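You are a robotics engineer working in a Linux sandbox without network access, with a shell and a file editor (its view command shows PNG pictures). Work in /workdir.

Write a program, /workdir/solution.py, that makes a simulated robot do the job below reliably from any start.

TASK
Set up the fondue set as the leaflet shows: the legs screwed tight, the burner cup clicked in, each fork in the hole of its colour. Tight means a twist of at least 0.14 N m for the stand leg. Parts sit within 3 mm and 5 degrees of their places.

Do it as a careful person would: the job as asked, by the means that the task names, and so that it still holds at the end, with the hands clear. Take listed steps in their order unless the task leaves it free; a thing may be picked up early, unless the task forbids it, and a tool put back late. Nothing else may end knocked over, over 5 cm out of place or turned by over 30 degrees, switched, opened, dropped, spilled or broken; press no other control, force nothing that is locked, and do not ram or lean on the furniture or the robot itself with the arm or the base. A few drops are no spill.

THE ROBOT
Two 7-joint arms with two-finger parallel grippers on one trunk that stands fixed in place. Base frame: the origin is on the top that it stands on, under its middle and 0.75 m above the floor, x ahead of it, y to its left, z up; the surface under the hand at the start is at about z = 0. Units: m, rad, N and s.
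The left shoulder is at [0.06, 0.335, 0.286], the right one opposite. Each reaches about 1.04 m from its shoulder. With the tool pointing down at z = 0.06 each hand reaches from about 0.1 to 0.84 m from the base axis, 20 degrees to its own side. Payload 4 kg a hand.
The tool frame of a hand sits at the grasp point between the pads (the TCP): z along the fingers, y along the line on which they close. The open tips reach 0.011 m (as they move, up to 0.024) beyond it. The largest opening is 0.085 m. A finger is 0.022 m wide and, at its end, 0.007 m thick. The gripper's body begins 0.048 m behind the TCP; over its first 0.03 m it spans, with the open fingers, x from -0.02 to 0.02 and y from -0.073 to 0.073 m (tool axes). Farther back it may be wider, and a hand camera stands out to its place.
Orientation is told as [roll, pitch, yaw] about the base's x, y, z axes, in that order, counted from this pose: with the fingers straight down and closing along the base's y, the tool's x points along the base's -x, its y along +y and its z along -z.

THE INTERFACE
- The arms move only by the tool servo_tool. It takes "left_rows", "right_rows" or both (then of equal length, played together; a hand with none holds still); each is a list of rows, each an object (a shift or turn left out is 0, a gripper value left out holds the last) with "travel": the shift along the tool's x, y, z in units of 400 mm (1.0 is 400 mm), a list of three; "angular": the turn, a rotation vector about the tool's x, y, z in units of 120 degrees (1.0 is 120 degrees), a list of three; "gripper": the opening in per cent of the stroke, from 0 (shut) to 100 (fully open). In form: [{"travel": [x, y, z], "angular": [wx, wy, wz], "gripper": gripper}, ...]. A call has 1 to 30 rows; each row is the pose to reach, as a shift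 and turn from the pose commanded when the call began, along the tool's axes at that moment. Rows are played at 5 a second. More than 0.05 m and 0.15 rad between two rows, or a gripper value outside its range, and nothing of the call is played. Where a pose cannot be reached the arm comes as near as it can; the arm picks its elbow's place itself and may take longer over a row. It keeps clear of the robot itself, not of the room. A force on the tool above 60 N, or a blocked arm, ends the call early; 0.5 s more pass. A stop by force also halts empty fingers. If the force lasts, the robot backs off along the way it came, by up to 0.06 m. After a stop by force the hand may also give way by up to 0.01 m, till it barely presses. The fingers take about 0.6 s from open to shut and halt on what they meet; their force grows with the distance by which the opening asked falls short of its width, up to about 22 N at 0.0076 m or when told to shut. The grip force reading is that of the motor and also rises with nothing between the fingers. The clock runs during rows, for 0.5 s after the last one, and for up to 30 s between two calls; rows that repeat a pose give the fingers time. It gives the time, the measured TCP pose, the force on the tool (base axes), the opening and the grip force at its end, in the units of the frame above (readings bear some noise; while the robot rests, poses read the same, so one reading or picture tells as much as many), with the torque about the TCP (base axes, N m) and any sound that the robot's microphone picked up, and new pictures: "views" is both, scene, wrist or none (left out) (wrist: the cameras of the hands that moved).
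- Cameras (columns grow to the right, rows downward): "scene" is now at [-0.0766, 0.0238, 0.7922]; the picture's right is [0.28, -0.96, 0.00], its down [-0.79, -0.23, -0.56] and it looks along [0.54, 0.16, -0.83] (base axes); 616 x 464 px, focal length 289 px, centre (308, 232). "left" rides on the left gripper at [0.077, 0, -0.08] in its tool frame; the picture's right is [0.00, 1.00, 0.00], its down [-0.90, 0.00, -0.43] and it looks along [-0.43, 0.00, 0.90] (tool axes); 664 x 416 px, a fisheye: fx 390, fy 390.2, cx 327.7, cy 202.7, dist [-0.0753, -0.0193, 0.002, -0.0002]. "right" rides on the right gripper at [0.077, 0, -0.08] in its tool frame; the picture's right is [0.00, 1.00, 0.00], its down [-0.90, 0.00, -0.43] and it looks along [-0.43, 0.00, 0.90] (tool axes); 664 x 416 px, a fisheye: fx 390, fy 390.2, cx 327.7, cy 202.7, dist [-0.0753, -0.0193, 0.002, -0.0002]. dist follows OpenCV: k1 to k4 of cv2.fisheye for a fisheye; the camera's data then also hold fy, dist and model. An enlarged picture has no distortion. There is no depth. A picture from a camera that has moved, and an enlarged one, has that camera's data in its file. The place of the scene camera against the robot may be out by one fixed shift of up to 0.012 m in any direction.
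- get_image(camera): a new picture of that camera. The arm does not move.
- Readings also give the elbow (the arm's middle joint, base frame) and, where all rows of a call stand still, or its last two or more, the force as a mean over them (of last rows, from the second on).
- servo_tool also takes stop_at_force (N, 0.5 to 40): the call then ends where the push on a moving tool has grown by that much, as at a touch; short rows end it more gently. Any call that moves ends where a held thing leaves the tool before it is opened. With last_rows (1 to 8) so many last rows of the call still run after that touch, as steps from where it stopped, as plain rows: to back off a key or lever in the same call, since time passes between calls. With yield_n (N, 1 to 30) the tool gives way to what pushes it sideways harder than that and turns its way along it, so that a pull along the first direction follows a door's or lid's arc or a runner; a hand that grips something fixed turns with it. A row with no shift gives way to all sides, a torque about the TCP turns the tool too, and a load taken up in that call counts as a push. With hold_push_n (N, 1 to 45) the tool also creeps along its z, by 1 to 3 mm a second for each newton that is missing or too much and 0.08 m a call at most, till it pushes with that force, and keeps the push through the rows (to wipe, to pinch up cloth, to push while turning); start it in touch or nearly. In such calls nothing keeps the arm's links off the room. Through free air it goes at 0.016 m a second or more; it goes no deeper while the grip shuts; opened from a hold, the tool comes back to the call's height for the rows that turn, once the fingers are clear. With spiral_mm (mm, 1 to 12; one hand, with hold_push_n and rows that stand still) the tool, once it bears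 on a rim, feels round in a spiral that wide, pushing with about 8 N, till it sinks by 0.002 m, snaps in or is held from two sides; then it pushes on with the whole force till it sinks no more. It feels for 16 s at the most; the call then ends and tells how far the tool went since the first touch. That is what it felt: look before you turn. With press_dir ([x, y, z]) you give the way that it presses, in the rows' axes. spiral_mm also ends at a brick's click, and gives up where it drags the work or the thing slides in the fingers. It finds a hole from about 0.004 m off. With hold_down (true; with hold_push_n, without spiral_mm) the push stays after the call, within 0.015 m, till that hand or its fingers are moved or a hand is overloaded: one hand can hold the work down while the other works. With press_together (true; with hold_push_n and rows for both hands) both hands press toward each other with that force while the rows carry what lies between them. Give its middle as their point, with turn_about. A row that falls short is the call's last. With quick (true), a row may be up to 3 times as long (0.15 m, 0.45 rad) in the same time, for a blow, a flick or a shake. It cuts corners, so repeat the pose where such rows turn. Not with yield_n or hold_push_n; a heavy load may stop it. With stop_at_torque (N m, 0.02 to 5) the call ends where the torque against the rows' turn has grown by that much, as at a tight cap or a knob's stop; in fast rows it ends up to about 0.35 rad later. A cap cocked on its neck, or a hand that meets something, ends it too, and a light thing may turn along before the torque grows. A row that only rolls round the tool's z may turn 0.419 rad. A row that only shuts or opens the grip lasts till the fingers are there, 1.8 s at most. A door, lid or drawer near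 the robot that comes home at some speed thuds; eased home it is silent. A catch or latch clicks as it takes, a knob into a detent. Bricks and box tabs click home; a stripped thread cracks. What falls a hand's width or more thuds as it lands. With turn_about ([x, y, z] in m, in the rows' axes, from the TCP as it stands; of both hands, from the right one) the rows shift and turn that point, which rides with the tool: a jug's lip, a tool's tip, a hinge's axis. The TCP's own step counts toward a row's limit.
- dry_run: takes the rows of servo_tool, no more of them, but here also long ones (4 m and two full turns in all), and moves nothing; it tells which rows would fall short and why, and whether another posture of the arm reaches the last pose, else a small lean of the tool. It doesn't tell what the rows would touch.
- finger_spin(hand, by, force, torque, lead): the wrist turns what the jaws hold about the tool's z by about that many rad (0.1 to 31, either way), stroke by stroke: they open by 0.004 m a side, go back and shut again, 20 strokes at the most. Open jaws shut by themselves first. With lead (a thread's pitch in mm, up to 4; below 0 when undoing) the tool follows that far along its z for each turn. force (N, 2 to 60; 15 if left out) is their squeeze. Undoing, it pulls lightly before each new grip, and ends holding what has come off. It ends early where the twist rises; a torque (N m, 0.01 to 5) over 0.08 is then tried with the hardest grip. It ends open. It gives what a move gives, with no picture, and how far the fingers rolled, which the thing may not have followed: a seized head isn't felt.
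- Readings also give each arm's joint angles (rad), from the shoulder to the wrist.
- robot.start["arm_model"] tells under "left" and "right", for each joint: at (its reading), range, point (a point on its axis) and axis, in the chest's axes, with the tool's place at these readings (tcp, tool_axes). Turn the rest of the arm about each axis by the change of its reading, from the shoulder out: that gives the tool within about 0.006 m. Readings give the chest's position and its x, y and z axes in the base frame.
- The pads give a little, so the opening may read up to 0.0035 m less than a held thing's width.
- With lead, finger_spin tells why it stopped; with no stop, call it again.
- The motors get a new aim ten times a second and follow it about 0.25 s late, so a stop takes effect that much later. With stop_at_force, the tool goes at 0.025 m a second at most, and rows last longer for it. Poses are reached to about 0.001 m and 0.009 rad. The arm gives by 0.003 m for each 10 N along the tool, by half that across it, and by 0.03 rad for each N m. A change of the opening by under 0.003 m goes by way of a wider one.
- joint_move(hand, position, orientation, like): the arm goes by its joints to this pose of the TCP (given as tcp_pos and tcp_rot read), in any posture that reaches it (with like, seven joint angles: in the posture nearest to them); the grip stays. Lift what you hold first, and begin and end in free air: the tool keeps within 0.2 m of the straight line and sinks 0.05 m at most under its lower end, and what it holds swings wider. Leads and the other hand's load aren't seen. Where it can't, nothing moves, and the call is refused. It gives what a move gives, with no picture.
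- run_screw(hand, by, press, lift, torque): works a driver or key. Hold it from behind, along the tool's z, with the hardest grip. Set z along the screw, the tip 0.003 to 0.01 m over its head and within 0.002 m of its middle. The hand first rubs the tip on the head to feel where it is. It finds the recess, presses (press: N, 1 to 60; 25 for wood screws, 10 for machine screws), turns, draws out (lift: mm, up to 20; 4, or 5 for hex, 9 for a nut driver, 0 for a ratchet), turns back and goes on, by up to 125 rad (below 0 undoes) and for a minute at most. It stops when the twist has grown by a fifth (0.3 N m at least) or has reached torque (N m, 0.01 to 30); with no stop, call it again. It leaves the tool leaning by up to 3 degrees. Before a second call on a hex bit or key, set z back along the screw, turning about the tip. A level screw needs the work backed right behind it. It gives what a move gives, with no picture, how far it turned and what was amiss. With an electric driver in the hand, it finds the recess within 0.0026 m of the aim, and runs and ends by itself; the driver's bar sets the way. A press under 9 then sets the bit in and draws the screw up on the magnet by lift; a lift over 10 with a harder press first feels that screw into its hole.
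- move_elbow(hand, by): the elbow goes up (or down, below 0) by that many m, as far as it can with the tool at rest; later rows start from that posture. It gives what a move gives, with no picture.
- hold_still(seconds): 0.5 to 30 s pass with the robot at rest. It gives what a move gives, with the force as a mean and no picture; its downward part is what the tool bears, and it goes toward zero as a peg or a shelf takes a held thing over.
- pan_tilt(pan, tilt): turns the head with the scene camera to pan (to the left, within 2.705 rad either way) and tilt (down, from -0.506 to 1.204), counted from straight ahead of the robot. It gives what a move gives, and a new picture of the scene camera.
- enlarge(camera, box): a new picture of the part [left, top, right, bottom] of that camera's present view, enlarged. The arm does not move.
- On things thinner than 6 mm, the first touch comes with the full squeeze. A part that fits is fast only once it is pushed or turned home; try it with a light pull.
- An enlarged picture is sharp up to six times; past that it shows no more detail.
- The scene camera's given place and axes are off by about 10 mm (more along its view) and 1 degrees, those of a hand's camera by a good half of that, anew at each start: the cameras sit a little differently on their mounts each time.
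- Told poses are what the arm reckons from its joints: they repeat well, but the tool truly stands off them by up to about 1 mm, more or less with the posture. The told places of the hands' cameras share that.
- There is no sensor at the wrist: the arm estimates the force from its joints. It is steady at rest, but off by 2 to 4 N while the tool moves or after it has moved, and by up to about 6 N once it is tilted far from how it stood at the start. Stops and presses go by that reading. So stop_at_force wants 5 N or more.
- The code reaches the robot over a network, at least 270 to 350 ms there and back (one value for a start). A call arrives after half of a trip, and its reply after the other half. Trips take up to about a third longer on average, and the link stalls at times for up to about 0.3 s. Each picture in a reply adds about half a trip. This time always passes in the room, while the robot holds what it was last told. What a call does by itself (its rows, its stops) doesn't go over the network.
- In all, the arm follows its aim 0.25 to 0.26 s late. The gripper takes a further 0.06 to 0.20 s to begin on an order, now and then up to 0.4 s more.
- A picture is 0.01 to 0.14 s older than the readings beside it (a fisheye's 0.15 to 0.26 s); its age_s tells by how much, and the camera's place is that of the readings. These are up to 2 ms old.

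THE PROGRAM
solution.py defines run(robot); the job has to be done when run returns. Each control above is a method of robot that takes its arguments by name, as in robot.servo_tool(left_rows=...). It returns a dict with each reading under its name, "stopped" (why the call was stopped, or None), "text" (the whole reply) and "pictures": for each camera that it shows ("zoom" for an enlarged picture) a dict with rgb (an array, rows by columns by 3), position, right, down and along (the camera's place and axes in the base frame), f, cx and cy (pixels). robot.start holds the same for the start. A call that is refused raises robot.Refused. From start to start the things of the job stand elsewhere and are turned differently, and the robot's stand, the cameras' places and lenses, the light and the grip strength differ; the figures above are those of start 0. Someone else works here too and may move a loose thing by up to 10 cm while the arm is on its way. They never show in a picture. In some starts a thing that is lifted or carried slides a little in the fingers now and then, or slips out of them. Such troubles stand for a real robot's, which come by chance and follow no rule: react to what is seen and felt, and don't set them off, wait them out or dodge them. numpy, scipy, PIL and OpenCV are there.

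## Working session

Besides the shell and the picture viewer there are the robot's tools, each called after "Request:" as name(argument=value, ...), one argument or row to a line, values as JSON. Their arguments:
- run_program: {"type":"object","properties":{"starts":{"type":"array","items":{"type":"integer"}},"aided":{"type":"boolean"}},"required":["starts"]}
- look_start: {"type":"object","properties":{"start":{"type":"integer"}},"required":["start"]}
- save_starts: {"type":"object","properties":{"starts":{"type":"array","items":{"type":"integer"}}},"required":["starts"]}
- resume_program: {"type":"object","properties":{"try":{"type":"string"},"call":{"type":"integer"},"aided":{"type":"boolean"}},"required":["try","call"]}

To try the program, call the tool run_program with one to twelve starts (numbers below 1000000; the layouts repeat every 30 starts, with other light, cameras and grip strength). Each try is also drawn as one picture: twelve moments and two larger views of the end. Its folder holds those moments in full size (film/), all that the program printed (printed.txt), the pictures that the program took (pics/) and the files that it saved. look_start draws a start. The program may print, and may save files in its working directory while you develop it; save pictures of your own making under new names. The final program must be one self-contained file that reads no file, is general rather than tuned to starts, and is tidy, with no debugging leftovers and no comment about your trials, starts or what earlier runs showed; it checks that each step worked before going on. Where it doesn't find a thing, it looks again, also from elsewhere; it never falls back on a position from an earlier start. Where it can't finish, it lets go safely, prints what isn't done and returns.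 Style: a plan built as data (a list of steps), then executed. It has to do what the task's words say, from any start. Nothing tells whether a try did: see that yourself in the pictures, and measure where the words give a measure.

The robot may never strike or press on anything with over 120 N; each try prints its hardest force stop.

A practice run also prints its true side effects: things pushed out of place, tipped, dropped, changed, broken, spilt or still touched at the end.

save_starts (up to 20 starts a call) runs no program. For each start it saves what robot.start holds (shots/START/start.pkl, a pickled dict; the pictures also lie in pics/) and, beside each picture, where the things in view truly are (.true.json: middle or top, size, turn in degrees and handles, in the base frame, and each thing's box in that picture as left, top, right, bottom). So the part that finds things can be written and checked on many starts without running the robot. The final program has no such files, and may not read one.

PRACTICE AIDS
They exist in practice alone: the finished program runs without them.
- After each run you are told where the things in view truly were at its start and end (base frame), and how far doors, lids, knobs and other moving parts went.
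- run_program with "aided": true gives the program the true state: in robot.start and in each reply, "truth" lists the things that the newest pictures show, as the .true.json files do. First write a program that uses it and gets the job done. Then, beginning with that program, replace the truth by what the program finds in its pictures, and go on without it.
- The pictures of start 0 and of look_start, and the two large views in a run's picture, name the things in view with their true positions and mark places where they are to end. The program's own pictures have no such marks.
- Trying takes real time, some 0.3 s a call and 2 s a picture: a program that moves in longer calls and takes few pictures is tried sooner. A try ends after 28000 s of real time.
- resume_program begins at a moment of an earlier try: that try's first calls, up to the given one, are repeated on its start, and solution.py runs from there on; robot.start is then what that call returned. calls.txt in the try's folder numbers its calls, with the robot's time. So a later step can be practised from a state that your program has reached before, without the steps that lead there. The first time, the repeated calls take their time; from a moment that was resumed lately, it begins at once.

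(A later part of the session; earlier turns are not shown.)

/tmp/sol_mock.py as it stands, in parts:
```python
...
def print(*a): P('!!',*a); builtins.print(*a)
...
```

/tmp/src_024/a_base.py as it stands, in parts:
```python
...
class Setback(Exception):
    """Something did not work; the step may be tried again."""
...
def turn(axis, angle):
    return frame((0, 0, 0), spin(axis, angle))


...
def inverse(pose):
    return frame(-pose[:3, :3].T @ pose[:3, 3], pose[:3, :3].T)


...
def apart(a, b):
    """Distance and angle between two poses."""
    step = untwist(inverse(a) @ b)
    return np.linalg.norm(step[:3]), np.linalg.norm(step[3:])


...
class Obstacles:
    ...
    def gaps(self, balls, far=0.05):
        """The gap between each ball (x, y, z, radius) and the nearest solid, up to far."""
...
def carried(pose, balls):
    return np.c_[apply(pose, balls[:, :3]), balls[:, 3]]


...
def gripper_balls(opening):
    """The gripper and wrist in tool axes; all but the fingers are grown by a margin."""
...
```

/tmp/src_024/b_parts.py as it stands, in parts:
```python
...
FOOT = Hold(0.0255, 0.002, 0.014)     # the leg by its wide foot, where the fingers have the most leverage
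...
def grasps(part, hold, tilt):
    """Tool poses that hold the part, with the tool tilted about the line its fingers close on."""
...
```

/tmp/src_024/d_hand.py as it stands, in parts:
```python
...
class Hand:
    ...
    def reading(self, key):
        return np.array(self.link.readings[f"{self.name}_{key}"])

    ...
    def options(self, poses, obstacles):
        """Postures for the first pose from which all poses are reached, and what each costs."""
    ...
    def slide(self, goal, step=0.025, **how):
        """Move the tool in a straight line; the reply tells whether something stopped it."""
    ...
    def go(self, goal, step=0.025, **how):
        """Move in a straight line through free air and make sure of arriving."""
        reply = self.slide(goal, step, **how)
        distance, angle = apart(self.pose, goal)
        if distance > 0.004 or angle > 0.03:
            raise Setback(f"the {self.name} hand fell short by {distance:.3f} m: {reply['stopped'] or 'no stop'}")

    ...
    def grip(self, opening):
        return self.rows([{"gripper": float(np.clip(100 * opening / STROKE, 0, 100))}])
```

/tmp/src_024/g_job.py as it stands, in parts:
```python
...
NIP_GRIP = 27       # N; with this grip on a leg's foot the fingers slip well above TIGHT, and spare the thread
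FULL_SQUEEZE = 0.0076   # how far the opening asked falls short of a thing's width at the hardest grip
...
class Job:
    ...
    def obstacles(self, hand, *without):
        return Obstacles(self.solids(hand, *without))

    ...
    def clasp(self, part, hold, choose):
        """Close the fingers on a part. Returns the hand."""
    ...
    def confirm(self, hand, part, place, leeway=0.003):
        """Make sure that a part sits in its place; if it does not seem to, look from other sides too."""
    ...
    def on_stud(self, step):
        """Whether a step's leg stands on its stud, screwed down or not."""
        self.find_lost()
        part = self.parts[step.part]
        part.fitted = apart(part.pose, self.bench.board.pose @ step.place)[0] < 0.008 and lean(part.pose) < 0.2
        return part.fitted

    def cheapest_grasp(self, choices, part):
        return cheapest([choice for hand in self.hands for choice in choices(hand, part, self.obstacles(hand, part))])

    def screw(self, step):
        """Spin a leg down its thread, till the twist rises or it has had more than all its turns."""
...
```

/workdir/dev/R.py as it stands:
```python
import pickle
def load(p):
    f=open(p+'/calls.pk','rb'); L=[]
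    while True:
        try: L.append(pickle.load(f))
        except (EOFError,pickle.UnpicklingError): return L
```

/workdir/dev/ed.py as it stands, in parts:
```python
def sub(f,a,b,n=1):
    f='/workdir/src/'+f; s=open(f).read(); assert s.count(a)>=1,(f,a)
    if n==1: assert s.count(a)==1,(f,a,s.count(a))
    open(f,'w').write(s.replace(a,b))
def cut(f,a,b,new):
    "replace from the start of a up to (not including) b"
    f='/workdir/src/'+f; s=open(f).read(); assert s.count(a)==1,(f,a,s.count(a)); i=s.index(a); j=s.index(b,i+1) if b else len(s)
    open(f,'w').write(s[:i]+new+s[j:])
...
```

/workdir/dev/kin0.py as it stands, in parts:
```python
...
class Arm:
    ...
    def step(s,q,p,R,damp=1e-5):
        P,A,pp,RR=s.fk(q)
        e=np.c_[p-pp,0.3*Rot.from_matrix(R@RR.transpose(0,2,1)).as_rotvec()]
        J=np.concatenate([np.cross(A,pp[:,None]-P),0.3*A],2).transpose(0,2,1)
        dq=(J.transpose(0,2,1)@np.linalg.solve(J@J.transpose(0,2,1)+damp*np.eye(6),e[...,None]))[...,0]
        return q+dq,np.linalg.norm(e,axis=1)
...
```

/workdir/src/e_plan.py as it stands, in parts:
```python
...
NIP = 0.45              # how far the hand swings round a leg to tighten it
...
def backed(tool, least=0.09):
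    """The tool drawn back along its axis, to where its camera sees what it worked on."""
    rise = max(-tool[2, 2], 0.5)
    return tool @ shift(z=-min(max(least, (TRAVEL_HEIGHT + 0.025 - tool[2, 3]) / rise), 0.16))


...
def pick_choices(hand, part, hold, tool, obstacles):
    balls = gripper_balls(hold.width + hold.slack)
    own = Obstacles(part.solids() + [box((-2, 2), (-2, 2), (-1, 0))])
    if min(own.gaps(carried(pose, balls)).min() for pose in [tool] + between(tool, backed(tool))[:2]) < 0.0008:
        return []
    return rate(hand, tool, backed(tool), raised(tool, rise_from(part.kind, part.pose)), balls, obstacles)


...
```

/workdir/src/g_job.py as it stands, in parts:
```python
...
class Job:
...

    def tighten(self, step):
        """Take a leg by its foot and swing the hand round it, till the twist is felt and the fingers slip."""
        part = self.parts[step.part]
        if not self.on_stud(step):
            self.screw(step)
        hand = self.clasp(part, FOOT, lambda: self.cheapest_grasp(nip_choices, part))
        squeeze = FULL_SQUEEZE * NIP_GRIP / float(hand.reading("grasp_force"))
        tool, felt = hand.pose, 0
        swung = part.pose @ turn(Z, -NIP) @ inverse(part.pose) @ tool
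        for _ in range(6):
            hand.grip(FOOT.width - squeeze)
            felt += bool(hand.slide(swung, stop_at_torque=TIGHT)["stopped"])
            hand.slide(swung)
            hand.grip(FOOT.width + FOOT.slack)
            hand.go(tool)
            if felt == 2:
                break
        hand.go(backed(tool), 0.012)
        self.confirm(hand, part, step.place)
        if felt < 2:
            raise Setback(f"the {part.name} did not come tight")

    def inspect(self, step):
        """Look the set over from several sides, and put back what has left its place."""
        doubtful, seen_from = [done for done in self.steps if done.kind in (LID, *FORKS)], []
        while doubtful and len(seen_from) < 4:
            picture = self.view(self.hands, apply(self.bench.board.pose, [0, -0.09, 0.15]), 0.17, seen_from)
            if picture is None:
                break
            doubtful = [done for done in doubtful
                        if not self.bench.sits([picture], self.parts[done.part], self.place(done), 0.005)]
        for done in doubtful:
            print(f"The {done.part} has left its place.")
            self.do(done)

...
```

```bash
cd /workdir; cat src/e_plan.py; sed -n 1,140p src/b_parts.py
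```

```text
# ------------------------------------------------------------------------------ choosing grasps

TRAVEL_HEIGHT = 0.125   # what is carried stays above this, and so above every loose part
SLAB = box((-2, 2), (-2, 2), (-1, TRAVEL_HEIGHT - 0.025))
NIP = 0.45              # how far the hand swings round a leg to tighten it
TILTS = (0.0, 0.2, -0.2, 0.38, -0.38, 0.55, -0.55, 0.75, -0.75)


@dataclass
class Choice:
    """A tool pose at a part, and the posture in which the hand waits near it."""
    cost: float
    hand: Hand
    tool: np.ndarray
    waiting: np.ndarray
    posture: np.ndarray


def backed(tool, least=0.09):
    """The tool drawn back along its axis, to where its camera sees what it worked on."""
    rise = max(-tool[2, 2], 0.5)
    return tool @ shift(z=-min(max(least, (TRAVEL_HEIGHT + 0.025 - tool[2, 3]) / rise), 0.16))


def between(a, b):
    return [frame(a[:3, 3] + k * (b[:3, 3] - a[:3, 3]), a[:3, :3]) for k in (0.12, 0.27, 0.45, 0.7, 1.0)]


def rise_from(kind, pose):
    """How far a part is lifted to be carried off, or held over its place."""
    lowest = carried(pose, kind.balls())[:, 2].min()
    return max(TRAVEL_HEIGHT + 0.015 - lowest, kind.depth + 0.035 if lean(pose) < 1 else 0)


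def rate(hand, tool, waiting, other, balls, obstacles):
    """Choices for a tool pose that is reached from one pose and left for another."""
    postures, costs = hand.options([waiting, tool, other], obstacles)
    if not len(costs):
        return []
    gap = 1.0
    for pose in [tool] + between(tool, waiting) + between(tool, other):
        gap = min(gap, obstacles.gaps(carried(pose, balls), 0.02).min())
        if gap < 0.001:
            return []
    costs = costs + 120 * max(0.014 - gap, 0)
    return [Choice(costs[k], hand, tool, waiting, postures[k]) for k in np.argsort(costs)[:8]]


def pick_choices(hand, part, hold, tool, obstacles):
    balls = gripper_balls(hold.width + hold.slack)
    own = Obstacles(part.solids() + [box((-2, 2), (-2, 2), (-1, 0))])
    if min(own.gaps(carried(pose, balls)).min() for pose in [tool] + between(tool, backed(tool))[:2]) < 0.0008:
        return []
    return rate(hand, tool, backed(tool), raised(tool, rise_from(part.kind, part.pose)), balls, obstacles)


def place_choices(hand, kind, tool, rise, obstacles):
    balls = gripper_balls(kind.hold.width + min(kind.hold.slack, 0.012))
    return rate(hand, tool, raised(tool, rise), backed(tool), balls, obstacles)


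def effort(postures, other):
    """What it costs to go from each of some postures to another."""
    way = np.abs(np.asarray(postures) - other)
    return 0.12 * way.max(-1) + 0.1 * way[..., :6].sum(-1)


def best_carry(hand, part, goals, obstacles, banned, limit):
    """The cheapest grasp, under a cost limit, with which the hand can bring the part to one of some poses."""
    best, known = None, {}
    rise = rise_from(part.kind, goals[0])
    for tilt in TILTS:
        for tool in grasps(part, part.kind.hold, tilt):
            extra = 3.0 * abs(tilt)
            if lean(part.pose) > 1:     # best held so that the camera looks down along it once it is upright
                extra = 2.0 * abs(tilt - 0.35) + 3.0 * abs(tool[2, 1]) + 3.0 * (tool[:3, 0] @ part.pose[:3, 2] < 0)
            if extra >= limit or any(hand is h and apart(tool, pose)[1] < 0.14 for h, pose in banned):
                continue
            picks = pick_choices(hand, part, part.kind.hold, tool, obstacles)
            if not picks or picks[0].cost + extra >= limit:
                continue
            places = []
            for end in goals:
                pose = end @ inverse(part.pose) @ tool
                key = (np.round(pose, 3) + 0.0).tobytes()
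                if key not in known:
                    known[key] = place_choices(hand, part.kind, pose, rise, obstacles)
                places += known[key]
            if not places:
                continue
            postures, costs = np.array([c.posture for c in places]), np.array([c.cost for c in places])
            for pick in picks:
                pick.cost += extra + effort(hand.posture, pick.posture) + (costs + effort(postures, pick.posture)).min()
                if pick.cost < limit:
                    best, limit = pick, pick.cost
    return best


def cheapest(choices):
    return min(choices, key=lambda choice: choice.cost + effort(choice.hand.posture, choice.posture), default=None)


def best_place(hand, kind, held, goals, obstacles):
    """The cheapest way for the hand to bring the part that it holds to one of some poses."""
    rise = rise_from(kind, goals[0])
    return cheapest([choice for goal in goals for choice in place_choices(hand, kind, goal @ inverse(held), rise, obstacles)])


def spin_choices(hand, part, obstacles):
    """Grasps along the part's axis, in which the arm has room for rolling both ways."""
    choices = []
    for tool in grasps(part, part.kind.hold, 0.0):
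        postures = hand.options([tool, tool @ turn(Z, -1.0), tool @ turn(Z, 1.0)], obstacles)[0]
        choices += [choice for choice in pick_choices(hand, part, part.kind.hold, tool, obstacles)
                    if len(postures) and np.abs(postures - choice.posture).max(1).min() < 0.6]
    return choices


def nip_choices(hand, part, obstacles):
    """Slanting grasps of a leg's foot, in which the hand has room to swing round the leg."""
    choices, balls = [], gripper_balls(FOOT.width + FOOT.slack)
    for tilt in (0.55, -0.55, 0.75, -0.75):
        for tool in grasps(part, FOOT, tilt):
            swung = [part.pose @ turn(Z, -k * NIP) @ inverse(part.pose) @ tool for k in (0.5, 1)]
            if all(obstacles.gaps(carried(pose, balls)).min() > 0.001 for pose in swung):
                postures = hand.options([tool, *swung], obstacles)[0]
                postures = postures[np.abs(postures[:, 5]) > 0.75]    # with a straight wrist the elbow would swing out
                choices += [choice for choice in pick_choices(hand, part, FOOT, tool, obstacles)
                            if len(postures) and np.abs(postures - choice.posture).max(1).min() < 0.4]
    return choices


def best_view(hand, target, distance, solids, seen_from=()):
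    """The cheapest pose from which the hand's camera sees a point, from a new side if it can."""
    obstacles, balls, choices = Obstacles(solids + [SLAB]), gripper_balls(STROKE), []
    for tilt in (0.0, 0.25, -0.25, 0.5, -0.5, 0.75, -0.75):
        for yaw in around(12):
            tool = shift(*target) @ turn(Z, yaw) @ turn(Y, tilt) @ DOWN @ shift(z=-distance)
            extra = 2.5 * abs(tilt) + sum(3 * max(1.6 - apart(tool, other)[1], 0) for other in seen_from)
            if choices and extra > choices[0].cost:
                continue
            postures, costs = hand.options([tool], obstacles)
            if not len(costs) or obstacles.gaps(carried(tool, balls)).min() < 0.025:
                continue
            eye = (tool @ hand.lens.mount.pose)[:3, 3]
            costs = costs + extra + effort(postures, hand.posture) + 4 * ~unhidden(target[None] + 0.03 * Z, eye, solids)
            choices.append(Choice(costs.min(), hand, tool, tool, postures[costs.argmin()]))
            choices.sort(key=lambda choice: choice.cost)
    return choices[0] if choices else None


def resting(hand, obstacles):
    """A pose high over the arm's own side of the table, where it is out of the other's way."""
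    choices = []
    for roll in around(4):
        tool = shift(0.5, hand.arm.shoulder[1], 0.68) @ turn(Y, -1.0) @ turn(Z, roll) @ DOWN
        choices += [Choice(cost, hand, tool, tool, posture) for posture, cost in zip(*hand.options([tool], obstacles))]
    return cheapest(choices)


# ------------------------------------------------------------------------------ the parts

@dataclass
class Hold:
    """How an upright part is held: across it, or by its wall at a radius from its axis."""
    width: float
    low: float              # height on the part that the fingertips reach down to
    slack: float            # how much wider than the part the fingers open
    radius: float = 0.0
    slope: float = 0.0      # of the wall
    bearings: tuple = tuple(around(24))


@dataclass
class Paint:
    """Points in or beside a part that show, or do not show, one of some colours."""
    colours: str
    points: np.ndarray
    wanted: bool = True


def dots(radius, *heights, count=8):
    """Points on circles round the axis; sizes in mm."""
    return np.array([(radius * math.cos(a), radius * math.sin(a), z) for z in heights for a in around(count)]) / 1000


@dataclass
class Rest:
    """A way in which a part rests, and its colours then. The first of them lie over the origin."""
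    pose: np.ndarray
    paint: tuple


def upright(*paint):
    return Rest(np.eye(4), paint)


def lying(middle, height, slope, *paint):
    """A part on its side, with a point of its axis at some height over the origin."""
    return Rest(shift(z=height) @ turn(X, math.pi / 2 + slope) @ shift(z=-middle), paint)


@dataclass
class Marks:
    """Colours that settle what an outline hardly tells, and the moves of the part that they choose among."""
    moves: list
    paint: tuple
    weight: float           # by how much less well the outline may fit where they put the part


@dataclass(eq=False)
class Kind:
    """The shape of a part, in a frame with z along its axis and the origin at its lower end."""
    name: str
    solids: list
    outline: Outline
    rests: list = None                   # the usual one first
    hold: Hold = None
    depth: float = 0.0                   # how far it goes into or over what takes it
    play: float = 0.003                  # from how far over its place it may be let go
    period: float = 0.0                  # the turn after which it looks the same; 0 if it is round
    waist: float = None                  # where along its axis it is held when it lies
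    marks: Marks = None

    def rest_like(self, pose):
        return min(self.rests, key=lambda rest: abs(rest.pose[2, 2] - pose[2, 2]) + 10 * abs(rest.pose[2, 3] - pose[2, 3]))

    def balls(self):
        return np.vstack([solid.balls() for solid in self.solids])

    def turns(self, pose):
        """Poses, turned about the axis, that are as good as a given one."""
        return [pose @ turn(Z, angle) for angle in np.arange(0, 6.28, self.period or math.pi / 12)]

    def turned_like(self, pose, other):
        """Of the poses that are as good as a given one, the nearest to another."""
        way = inverse(pose) @ other
        angle = math.atan2(way[1, 0] - way[0, 1], way[0, 0] + way[1, 1])
        return pose @ turn(Z, round(angle / self.period) * self.period if self.period else angle)

    def bulk(self):
        return np.ptp(self.balls()[:, :3], axis=0).prod()


BOARD_TOP = 0.018
HOLDER_TOP = 0.128
STUDS = [apply(turn(Z, a), [0.075, 0, 0]) for a in around(3)]
HOLES = [np.array([(k - 2.5) * 0.031, -0.155, 0]) for k in range(6)]
FORK_COLOURS = ("red", "yellow", "green", "blue", "white", "purple")
METAL = "grey dark"

BOARD = Kind(
    "board",
    [box((-0.1075, 0.1075), (-0.1845, 0.099), (0, 0.0165)), tube(0.029, 0.0335, BOARD_TOP, 0.0218),
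     box((-0.105, 0.105), (-0.173, -0.137), (0.114, HOLDER_TOP))]
    + [tube(0, 0.005, BOARD_TOP, 0.114).at(shift(x, -0.155)) for x in (-0.097, 0.097)]
    + [tube(0, 0.003, BOARD_TOP, 0.028).at(shift(*stud)) for stud in STUDS],
    rectangle((-0.1077, 0.1077), (-0.1846, 0.0988), 0.0165, 0.016, 20)
    + turned((40, 18), (34, 18), (33.5, 22), (29.8, 22), (28.5, 19.5), (28.5, 18), (20, 18), ridges=CONTOUR)
    + repeated(turned((9, 18), (3, 18), (3, 27.5), (1.9, 30), (0, 30), ridges=CONTOUR), [shift(*s) for s in STUDS])
    + repeated(turned((20, 128.4), (13.6, 128.4), (5.9, 128.4), (5.9, 125)), [shift(*hole) for hole in HOLES]))
LEG = Kind(
    "leg", [tube(0, 0.0126, 0, 0.014), tube(0, 0.008, 0, 0.08), tube(0, 0.004, 0, 0.089), tube(0, 0.0025, 0, 0.093)],
    turned((0, 0), (13, 0), (12.3, 14), (8, 14), (8, 80), (4, 80), (4, 87.8), (2.4, 93), (0, 93)),
    [upright(Paint(METAL, dots(5.5, 80)), Paint(METAL, dots(10, 14, count=12)), Paint(METAL, dots(19, 7, 80), False)),
     lying(0.045, 0.0102, 0.0625, Paint(METAL, dots(3, 39, 45, 51, count=2)),
           Paint(METAL, np.vstack([dots(3, 22, 30, 62, 74, count=2), dots(6, 7, count=2)])),
           Paint(METAL, np.vstack([dots(17, 28, 50, 72, count=2), dots(0, -9, 102, count=1)]), False))],
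    Hold(0.016, 0.037, 0.022), depth=0.008, waist=0.05)
FOOT = Hold(0.0255, 0.002, 0.014)     # the leg by its wide foot, where the fingers have the most leverage
CUP = Kind(
    "burner cup", [tube(0.023, 0.0277, 0, 0.024), tube(0, 0.027, 0, 0.004)],
    turned((0, 0), (27.6, 0), (28, 23), (27, 24), (23.1, 24), (23.1, 20)),
    [upright(Paint("dark", dots(20, 6, 18)), Paint("dark", dots(40, 12), False))],
    Hold(0.056, 0.007, 0.016), depth=0.004)
TIN = Kind(
    "fuel tin", [tube(0, 0.0224, 0, 0.037)],
    turned((0, 1), (22.4, 1), (22.4, 4.5), (22.4, 30.5), (22.4, 36)) + turned((22.4, 37), (21.3, 38), (15.9, 38), (0, 38)),
    [upright(Paint("blue", dots(10, 38)), Paint("grey", dots(19, 38)))],
    Hold(0.045, 0.024, 0.016), depth=0.021)
DAMPER = Kind(
    "damper", [tube(0, 0.026, 0, 0.007), tube(0, 0.025, 0, 0.01), tube(0.009, 0.012, 0, 0.018)],
    turned((0, 0), (26.1, 0), (26.1, 7), (25, 10), (13, 10)) + turned((11, 18), (8.9, 18), (8.9, 15)),
    [upright(Paint(METAL, dots(20, 7, count=12)), Paint(METAL, dots(35, 5), False), Paint("dark", dots(20, 10), False))],
    Hold(0.052, 0.0018, 0.016), depth=0.006)
RING = Kind(
    "pot ring",
    [tube(0.043, 0.049, 0, 0.016)]
    + [box((0.047, 0.068), (-0.008, 0.008), (0, 0.005)).at(turn(Z, a)) for a in around(3)]
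    + [tube(0.0047, 0.0108, 0, 0.005).at(shift(*stud)) for stud in STUDS],
    turned((43, 3), (43, 0), (49, 0), (49, 15.8), (43, 15.8), (43, 13), ridges=CONTOUR)
    + repeated(turned((4.7, 3), (4.7, 0), (10.9, 0), (10.9, 5.2), (4.7, 5.2), (4.7, 3), ridges=CONTOUR).at(shift(0.075))
               + bar((0.051, 0.065), (-0.008, 0.008), (0.0005, 0.005)), [turn(Z, a) for a in around(3)]),
    [upright(Paint("dark", dots(46, 8, count=18)), Paint("dark", dots(26, 8), False),
             Paint("dark", np.vstack([dots(radius, 3, count=3) for radius in (60, 67, 83)])))],
    Hold(0.006, 0.002, 0.018, 0.046, bearings=tuple(a + b for a in around(3) for b in (-0.8, -0.52, -0.25))),
    depth=0.015, period=THIRD)
HANDLE = tuple(Paint(METAL, np.array([(x, y, 0.05) for x in (0.078, 0.089, 0.1, 0.111) for y in across]), wanted)
```

```bash
cd /workdir/dev; cat > t_nip2.py <<'E'
import sys,re,glob,numpy as np
from R import load
np.set_printoptions(precision=3,suppress=True,linewidth=220)
for d in sorted(glob.glob(f'/workdir/runs/{sys.argv[1]}_start*'),key=lambda n:int(n.split('start')[1])):
    L=load(d); C={r[0]:r for r in L[1:]}
    print(d.split('/')[-1])
    for n,r in C.items():
        if 'stop_at_torque' in r[2]:
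            h='left' if 'left_rows' in r[2] else 'right'
            def f(m):
                R=C[m][3]; p=np.array(R[h+'_tcp_pos'][:2])
                tr=sorted([(np.linalg.norm(p-t['centre'][:2]),t['yaw']) for t in R.get('truth') or [] if t['name']=='stand leg'])
                return '%5.0f o%.1f g%.0f Tz%5.2f'%(tr[0][1] if tr else np.nan,R[h+'_opening']*1e3,R[h+'_grasp_force'],R[h+'_ft_torque'][2])
            R=C[n+1][3]
            print('  ',n,h[0],'yaw %.0f'%np.degrees(C[n-1][3][h+'_tcp_rot'][2]),f(n-1),'|',f(n),'S' if r[3]['stopped'] else ' ','|',f(n+1),'|',f(n+2),'F',np.array(R[h+'_wrist_force'])-C[n+2][3][h+'_wrist_force'])
E
python3 t_nip2.py 024 > /tmp/nip.txt; awk '/start0$/,/start11$/' /tmp/nip.txt;  awk '/start12$/,/start13$/' /tmp/nip.txt; awk '/start19$/,/start25$/' /tmp/nip.txt
```

```text
024_start0
   81 l yaw 75   -62 o26.0 g22 Tz-0.06 |   -63 o23.9 g22 Tz 0.11 S |   -63 o23.9 g22 Tz 0.23 |   -63 o39.5 g0 Tz 0.00 F [-1.   0.1  0.4]
   86 l yaw 75   -63 o26.0 g21 Tz-0.08 |   -63 o23.9 g18 Tz 0.08   |   -63 o23.9 g17 Tz 0.09 |   -63 o39.5 g0 Tz-0.09 F [-0.1 -0.7 -0.4]
   91 l yaw 74   -63 o26.0 g22 Tz-0.03 |   -63 o23.9 g17 Tz-0.10   |   -63 o23.9 g22 Tz 0.08 |   -63 o39.5 g0 Tz-0.02 F [ 0.4 -0.8 -0.2]
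   96 l yaw 75   -63 o26.0 g21 Tz-0.17 |   -63 o23.9 g18 Tz 0.10   |   -63 o23.9 g18 Tz-0.09 |   -63 o39.5 g0 Tz-0.11 F [-1.9  3.9  0.7]
   101 l yaw 74   -63 o26.0 g22 Tz-0.06 |   -63 o23.9 g17 Tz 0.09 S |   -63 o23.9 g17 Tz 0.33 |   -63 o39.5 g0 Tz 0.14 F [-0.1  0.3 -0.2]
   164 r yaw 120   -78 o24.7 g22 Tz 0.09 |   -87 o26.0 g21 Tz 0.02   |   -87 o26.0 g22 Tz 0.09 |   -87 o39.3 g0 Tz-0.09 F [ 2.  -1.1 -0.7]
   169 r yaw 119   -87 o24.7 g19 Tz-0.12 |   -87 o24.4 g19 Tz 0.29 S |   -87 o26.0 g22 Tz 0.12 |   -87 o39.5 g0 Tz-0.07 F [ 1.  -0.6 -0.7]
   174 r yaw 119   -87 o24.7 g19 Tz-0.15 |   -87 o25.2 g21 Tz 0.25 S |   -87 o26.0 g21 Tz 0.07 |   -87 o39.5 g0 Tz-0.04 F [2.4 1.4 0.6]
   238 r yaw 150    43 o24.7 g22 Tz 0.02 |    29 o25.2 g22 Tz 0.00 S |    28 o25.5 g22 Tz 0.16 |    29 o39.3 g0 Tz-0.06 F [-0.2  2.4  0. ]
   243 r yaw 150    29 o25.2 g18 Tz-0.07 |    28 o24.7 g22 Tz-0.13 S |    28 o25.5 g22 Tz 0.14 |    29 o39.3 g0 Tz-0.04 F [0.3 0.3 0.1]
024_start4
   86 r yaw -60  -149 o25.9 g21 Tz 0.16 |  -152 o24.0 g21 Tz 0.22 S |  -152 o24.0 g21 Tz 0.21 |  -152 o39.7 g0 Tz 0.13 F [-2.1 -1.1  1.7]
   91 r yaw -60  -152 o25.9 g20 Tz 0.11 |  -153 o24.0 g16 Tz 0.30 S |  -153 o24.0 g17 Tz 0.31 |  -153 o39.7 g0 Tz 0.20 F [-2.5 -1.9  0.4]
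   153 r yaw 150   103 o25.9 g21 Tz 0.13 |   102 o24.0 g20 Tz 0.11 S |   102 o24.0 g21 Tz 0.15 |   102 o39.7 g0 Tz 0.16 F [0.1 0.5 0. ]
   158 r yaw 150   102 o25.9 g20 Tz 0.11 |   102 o24.0 g16 Tz 0.18   |   102 o24.0 g16 Tz 0.20 |   102 o39.7 g0 Tz 0.03 F [-1.7 -1.8 -1.3]
   163 r yaw 150   102 o25.9 g20 Tz 0.21 |   102 o24.0 g17 Tz 0.18   |   102 o24.0 g16 Tz 0.28 |   102 o39.7 g0 Tz 0.15 F [0.2 0.3 2. ]
   168 r yaw 149   102 o25.9 g20 Tz 0.11 |   102 o24.0 g17 Tz 0.12   |   102 o24.0 g21 Tz 0.11 |   102 o39.7 g0 Tz 0.18 F [-2.7 -0.9  2.5]
   173 r yaw 150   102 o25.9 g21 Tz 0.21 |   101 o24.0 g16 Tz 0.17   |   101 o24.0 g17 Tz 0.14 |   101 o39.7 g0 Tz 0.13 F [-1.2 -0.7  2.1]
   178 r yaw 150   101 o25.9 g20 Tz 0.02 |   101 o24.0 g17 Tz 0.12 S |   101 o24.0 g20 Tz 0.11 |   101 o39.7 g0 Tz 0.11 F [0.  0.2 0.2]
   247 r yaw -46   -34 o25.6 g21 Tz 0.11 |   -46 o24.3 g21 Tz 0.20 S |   -46 o24.3 g21 Tz 0.37 |   -46 o39.7 g0 Tz 0.22 F [-0.4 -1.4  0.3]
   252 r yaw -46   -46 o25.9 g20 Tz 0.09 |   -46 o24.0 g17 Tz 0.32 S |   -46 o24.3 g21 Tz 0.56 |   -46 o39.7 g0 Tz 0.16 F [-1.  -2.7  0.8]
024_start11
024_start12
   82 l yaw 30  -153 o25.8 g22 Tz-0.01 |  -152 o25.8 g22 Tz 0.04 S |  -153 o24.1 g22 Tz 0.09 |  -153 o39.4 g0 Tz 0.16 F [ 0.  -0.1  0.8]
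   87 l yaw 30  -153 o25.8 g21 Tz 0.11 |  -153 o24.1 g17 Tz 0.23   |  -153 o24.1 g17 Tz 0.25 |  -153 o39.4 g0 Tz 0.03 F [ 0.5 -4.2  0. ]
   92 l yaw 31  -153 o25.8 g21 Tz 0.22 |  -153 o25.8 g21 Tz 0.11 S |  -153 o24.1 g18 Tz 0.14 |  -153 o39.4 g0 Tz 0.13 F [ 2.6 -1.3 -0.3]
   157 r yaw 150   -61 o25.2 g22 Tz-0.22 |   -72 o24.8 g22 Tz-0.10 S |   -72 o24.8 g22 Tz 0.02 |   -72 o39.1 g0 Tz-0.19 F [0.5 0.6 0. ]
   162 r yaw 149   -72 o25.8 g20 Tz-0.07 |   -72 o24.8 g22 Tz 0.08   |   -72 o24.8 g22 Tz 0.06 |   -72 o39.4 g0 Tz-0.26 F [-2.4 -1.4  0.1]
   167 r yaw 149   -72 o25.8 g20 Tz-0.17 |   -72 o24.5 g22 Tz 0.03 S |   -72 o24.8 g22 Tz 0.27 |   -72 o39.1 g0 Tz-0.06 F [-0.2 -0.5  0.3]
   236 r yaw -45   -81 o25.5 g22 Tz-0.30 |   -92 o24.1 g22 Tz-0.16 S |   -92 o24.1 g22 Tz 0.23 |   -92 o39.4 g0 Tz-0.01 F [ 0.2  0.2 -0.7]
   241 r yaw -45   -92 o25.8 g19 Tz-0.26 |   -92 o24.1 g21 Tz-0.08   |   -92 o24.1 g20 Tz-0.15 |   -92 o39.4 g0 Tz-0.17 F [-0.1 -2.   3. ]
   246 r yaw -45   -92 o25.8 g20 Tz-0.26 |   -92 o24.1 g19 Tz 0.10 S |   -92 o24.1 g20 Tz 0.29 |   -92 o39.4 g0 Tz 0.05 F [-0.3  1.9  0. ]
024_start13
024_start19
   80 r yaw 150   147 o25.9 g32 Tz 0.00 |   144 o25.9 g31 Tz-0.05 S |   142 o25.0 g32 Tz-0.23 |   142 o40.0 g0 Tz-0.01 F [-0.7  0.6 -0.7]
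   85 r yaw 150   142 o25.6 g31 Tz-0.04 |   138 o25.6 g31 Tz-0.02 S |   138 o25.3 g30 Tz-0.11 |   138 o39.7 g0 Tz 0.03 F [ 1.1  1.9 -1.7]
   151 l yaw -149   -58 o25.9 g32 Tz-0.09 |   -58 o24.0 g20 Tz 0.01 S |   -62 o24.0 g20 Tz 0.20 |   -62 o39.7 g0 Tz 0.03 F [-3.   1.6  1.4]
   156 l yaw -149   -62 o25.9 g32 Tz 0.06 |   -62 o25.9 g31 Tz 0.08 S |   -62 o24.0 g26 Tz 0.08 |   -62 o39.7 g0 Tz-0.08 F [-0.4  0.1  1.6]
   222 r yaw 149   169 o24.3 g32 Tz-0.29 |   159 o24.0 g32 Tz-0.18 S |   159 o25.6 g32 Tz 0.04 |   159 o39.7 g0 Tz 0.00 F [0.  0.7 1.5]
   227 r yaw 150   159 o25.6 g31 Tz 0.12 |   159 o25.0 g29 Tz 0.01 S |   159 o25.6 g31 Tz 0.12 |   159 o40.0 g0 Tz-0.08 F [-0.7 -0.1 -0.4]
024_start25
```

```bash
cd /workdir; cp -r src /tmp/src_024b; cd dev; python3 - <<'E'
from ed import *
sub(E,'NIP = 0.45              # how far the hand swings round a leg to tighten it','NIP = 0.85              # how far the hand swings round a leg to tighten it: from any flat of its foot to the next')
cut(E,'def nip_choices','def best_view','''def swung(part, tool):
    """The poses through which the tool passes as it swings round a leg."""
    return [part.pose @ turn(Z, -angle) @ inverse(part.pose) @ tool for angle in np.linspace(0, NIP, 6)[1:]]


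def nip_choices(hand, part, obstacles):
    """Slanting grasps of a leg's foot, in which the hand has room to swing round the leg."""
    choices, balls = [], gripper_balls(FOOT.width + FOOT.slack)
    for tilt in (0.55, -0.55, 0.75, -0.75):
        for tool in grasps(part, FOOT, tilt):
            way = swung(part, tool)
            if all(obstacles.gaps(carried(pose, balls)).min() > 0.003 for pose in way):
                postures = hand.options([tool, *way[::2]], obstacles)[0]
                postures = postures[np.abs(postures[:, 5]) > 0.75]    # with a straight wrist the elbow would swing out
                choices += [choice for choice in pick_choices(hand, part, FOOT, tool, obstacles)
                            if len(postures) and np.abs(postures - choice.posture).max(1).min() < 0.4]
    return choices


''')
cut(G,'    def tighten(self','    def inspect','''    def nip(self, hand, part, squeeze):
        """Grip a leg's foot and swing round it. True if the leg stood fast, and so prised the fingers apart."""
        tool = hand.pose
        hand.grip(FOOT.width - squeeze)
        openings = [hand.opening]
        for pose in swung(part, tool):
            hand.slide(pose)
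            openings.append(hand.opening)
        hand.grip(FOOT.width + FOOT.slack)
        hand.go(tool)
        return (openings - np.minimum.accumulate(openings)).max() > 0.0007

    def tighten(self, step):
        """Turn a leg by its foot, on whose flats the fingers act as a spanner, till it has stood fast twice."""
        part = self.parts[step.part]
        if not self.on_stud(step):
            self.screw(step)
        hand = self.clasp(part, FOOT, lambda: self.cheapest_grasp(nip_choices, part))
        squeeze, fast = FULL_SQUEEZE * NIP_GRIP / float(hand.reading("grasp_force")), 0
        hand.grip(FOOT.width + FOOT.slack)
        for _ in range(5):
            if fast < 2:
                fast += self.nip(hand, part, squeeze)
        hand.go(backed(hand.pose), 0.012)
        self.confirm(hand, part, step.place)
        if fast < 2:
            raise Setback(f"the {part.name} did not come tight")

''')
E
grep -n "TIGHT" ../src/*; cat ed.py; cat mock.py | head -120; cat t3.py
```

```text
../src/g_job.py:23:TIGHT = 0.15        # N m; what the task asks for, and a margin
../src/g_job.py:24:NIP_GRIP = 27       # N; with this grip on a leg's foot the fingers slip well above TIGHT, and spare the thread
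def sub(f,a,b,n=1):
    f='/workdir/src/'+f; s=open(f).read(); assert s.count(a)>=1,(f,a)
    if n==1: assert s.count(a)==1,(f,a,s.count(a))
    open(f,'w').write(s.replace(a,b))
def cut(f,a,b,new):
    "replace from the start of a up to (not including) b"
    f='/workdir/src/'+f; s=open(f).read(); assert s.count(a)==1,(f,a,s.count(a)); i=s.index(a); j=s.index(b,i+1) if b else len(s)
    open(f,'w').write(s[:i]+new+s[j:])
A,O,B,C,D,E,F,G,H='a_base.py a2_outline.py b_parts.py c_vision.py d_hand.py e_plan.py f_bench.py g_job.py h_run.py'.split()
import pickle,numpy as np,copy
from scipy.spatial.transform import Rotation
class Mock:
    class Refused(Exception): pass
    def __init__(s,G,start,truth=()):
        s.G=G; s.start=start; s.r={k:v for k,v in start.items()}; s.truth=list(truth); s.t=0; s.n=0
        s.arms={h:G['Arm'](start['arm_model'][h],np.array([0,0,.2858])) for h in ('left','right')}
        s.q={h:np.array(start[h+'_joint angles']) for h in s.arms}; s.op={h:start[h+'_opening'] for h in s.arms}
    def tool(s,h): return s.arms[h].forward(s.q[h][None])[2][0]
    def reply(s,stopped=None,text=''):
        r=dict(s.r); r.pop('arm_model',None); s.n+=1; s.t+=0.85
        for h in s.arms:
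            T=s.tool(h); r[h+'_tcp_pos']=T[:3,3].tolist(); r[h+'_tcp_rot']=Rotation.from_matrix((T@s.G['DOWN'])[:3,:3]).as_euler('xyz').tolist(); r[h+'_joint angles']=s.q[h].tolist(); r[h+'_opening']=s.op[h]
        r.update(stopped=stopped,text=text,clock=round(s.t,1)); return r
    def servo_tool(s,left_rows=None,right_rows=None,**k):
        text=''
        for h,rows in (('left',left_rows),('right',right_rows)):
            if not rows: continue
            assert len(rows)<=30; T=s.tool(h); last=np.zeros(6)
            for row in rows:
                v=np.r_[np.array(row.get('travel',[0,0,0]))*.4,np.array(row.get('angular',[0,0,0]))*2.0944]
                assert np.linalg.norm((v-last)[:3])<=0.05 and np.linalg.norm((v-last)[3:])<=0.42
                s.t+=max(0.2,np.linalg.norm((v-last)[:3])/0.025 if 'stop_at_force' in k else 0); last=v
                q=s.arms[h].settle(s.q[h],T@s.G['twist'](v))
                if s.arms[h].slack(q).min()<0: text='out of reach'; break
                s.q[h]=q
                if 'gripper' in row: s.op[h]=row['gripper']*.00085; s.t+=0.5
        return s.reply(text=text)
    def joint_move(s,hand,position,orientation,like):
        T=s.G['frame'](position,Rotation.from_euler('xyz',orientation).as_matrix())@s.G['DOWN']
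        q=s.arms[hand].settle(np.array(like),T); s.t+=0.8+np.abs(q-s.q[hand]).max()/0.33; s.q[hand]=q; return s.reply()
    def pic(s,cam):
        p=dict(rgb=np.zeros((8,8,3),np.uint8),position=np.array([0,0,.8]),right=np.array([0,-1.,0]),down=np.array([-1.,0,0]),along=np.array([0,0,-1.]),f=300,cx=300,cy=200)
        s.t+=2.5; return dict(stopped=None,text='',pictures={cam:p},truth=s.truth)
    def get_image(s,camera): return s.pic(camera)
    def enlarge(s,camera,box): return s.pic('zoom')
    def pan_tilt(s,pan,tilt): r=s.reply(); r.update(s.pic('scene')); return r
    def finger_spin(s,**k): s.t+=120; return s.reply('the twist at the wrist rose to the torque asked for')
# kinematic run with vision stubbed by truth
import os,sys,time,pickle; os.environ['OUTTXT']='/tmp/out%s.txt'%sys.argv[1]; os.environ['CALLS']='/tmp/calls.pk'; os.environ['CASES']='/tmp/cases.pk'
sys.path.insert(0,'/workdir/dev'); from mock import Mock; from lay import things
exec(open('/workdir/solution.py').read())
KN={'stand leg':LEG,'burner cup':CUP,'fuel tin':TIN,'burner damper':DAMPER,'pot ring':RING,'fondue pot':POT,'dip crock':CROCK,'fondue lid':LID}
src=open('/workdir/dev/S.py').read(); exec(src[src.index('def truth_pose'):src.index('STARTS')])
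class M(Mock):
    def finger_spin(s,**k): s.t+=120; r=s.reply('rose to the torque',''); r['fingers rolled']=25; return r
    def servo_tool(s,**k):
        job=JOB[0]; h='left' if 'left_rows' in k else 'right'; rows=k[h+'_rows']
        if k.get('stop_at_force')==TOUCH:
            n=len(rows); step=np.linalg.norm(rows[0]['travel'])*.4; k[h+'_rows']=rows[:n-round(.006/step)]
        r=Mock.servo_tool(s,**k); r['heard']='snap'
        if rows[-1].get('gripper')==0: s.op[h]=r[h+'_opening']=CUR[0].width
        r[h+'_grasp_force']=30
        if 'stop_at_torque' in k: r['stopped']='torque'
        return r
CUR=[None]; _r=Job.reach
def reach(self,part,hold,choose): CUR[0]=hold; return _r(self,part,hold,choose)
Job.reach=reach
def fb(self,pic):
    t=[t for t in T if t['name']=='fondue base'][0]; self.board.pose=shift(t['centre'][0],t['centre'][1]+.0425); self.room=room(self.board.pose); self.leaflet.pose=self.board.pose@shift(.13,-.03); return True
def search(self,pic,parts):
    L=[truth_pose(t) for t in T if t['name'] in KN or 'fondue fork' in t['name']]
    for p in self.parts:
        m=[x for x in L if x[0] is p.kind]
        if p.pose is None:
            if m: p.pose=m[0][1]; p.sure=1
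            else: p.pose=shift(.3,5+len(p.name)); p.sure=1; P('missing',p.name)
        if m: L[:]=[x for x in L if x is not m[0]]
def sits(self,pics,part,place,leeway): part.fitted=True; part.pose=part.kind.turned_like(self.board.pose@place,part.pose); return True
def rh(s,p): s.holes=dict(zip(FORKS,HOLES)); return True
Bench.read_holes=rh
Bench.calibrate=lambda s,p:True; Bench.search=search; Bench.review=lambda *a:None; Bench.pinpoint=lambda *a:True
Bench.in_hand=lambda s,p,part,held:held; Bench.track_board=lambda s,p:s.board.pose; Bench.sits=sits
for s in map(int,sys.argv[2:]):
    T=things(s); start=pickle.load(open(f'/workdir/shots/{s}/start.pkl','rb')); m=M(globals(),start); t0=time.process_time(); P('#### start',s)
    builtins.print('start',s,len(T),end=': '); run(m); builtins.print('   t %.0f calls %d cpu %.0f'%(m.t,m.n,time.process_time()-t0),flush=True)
```

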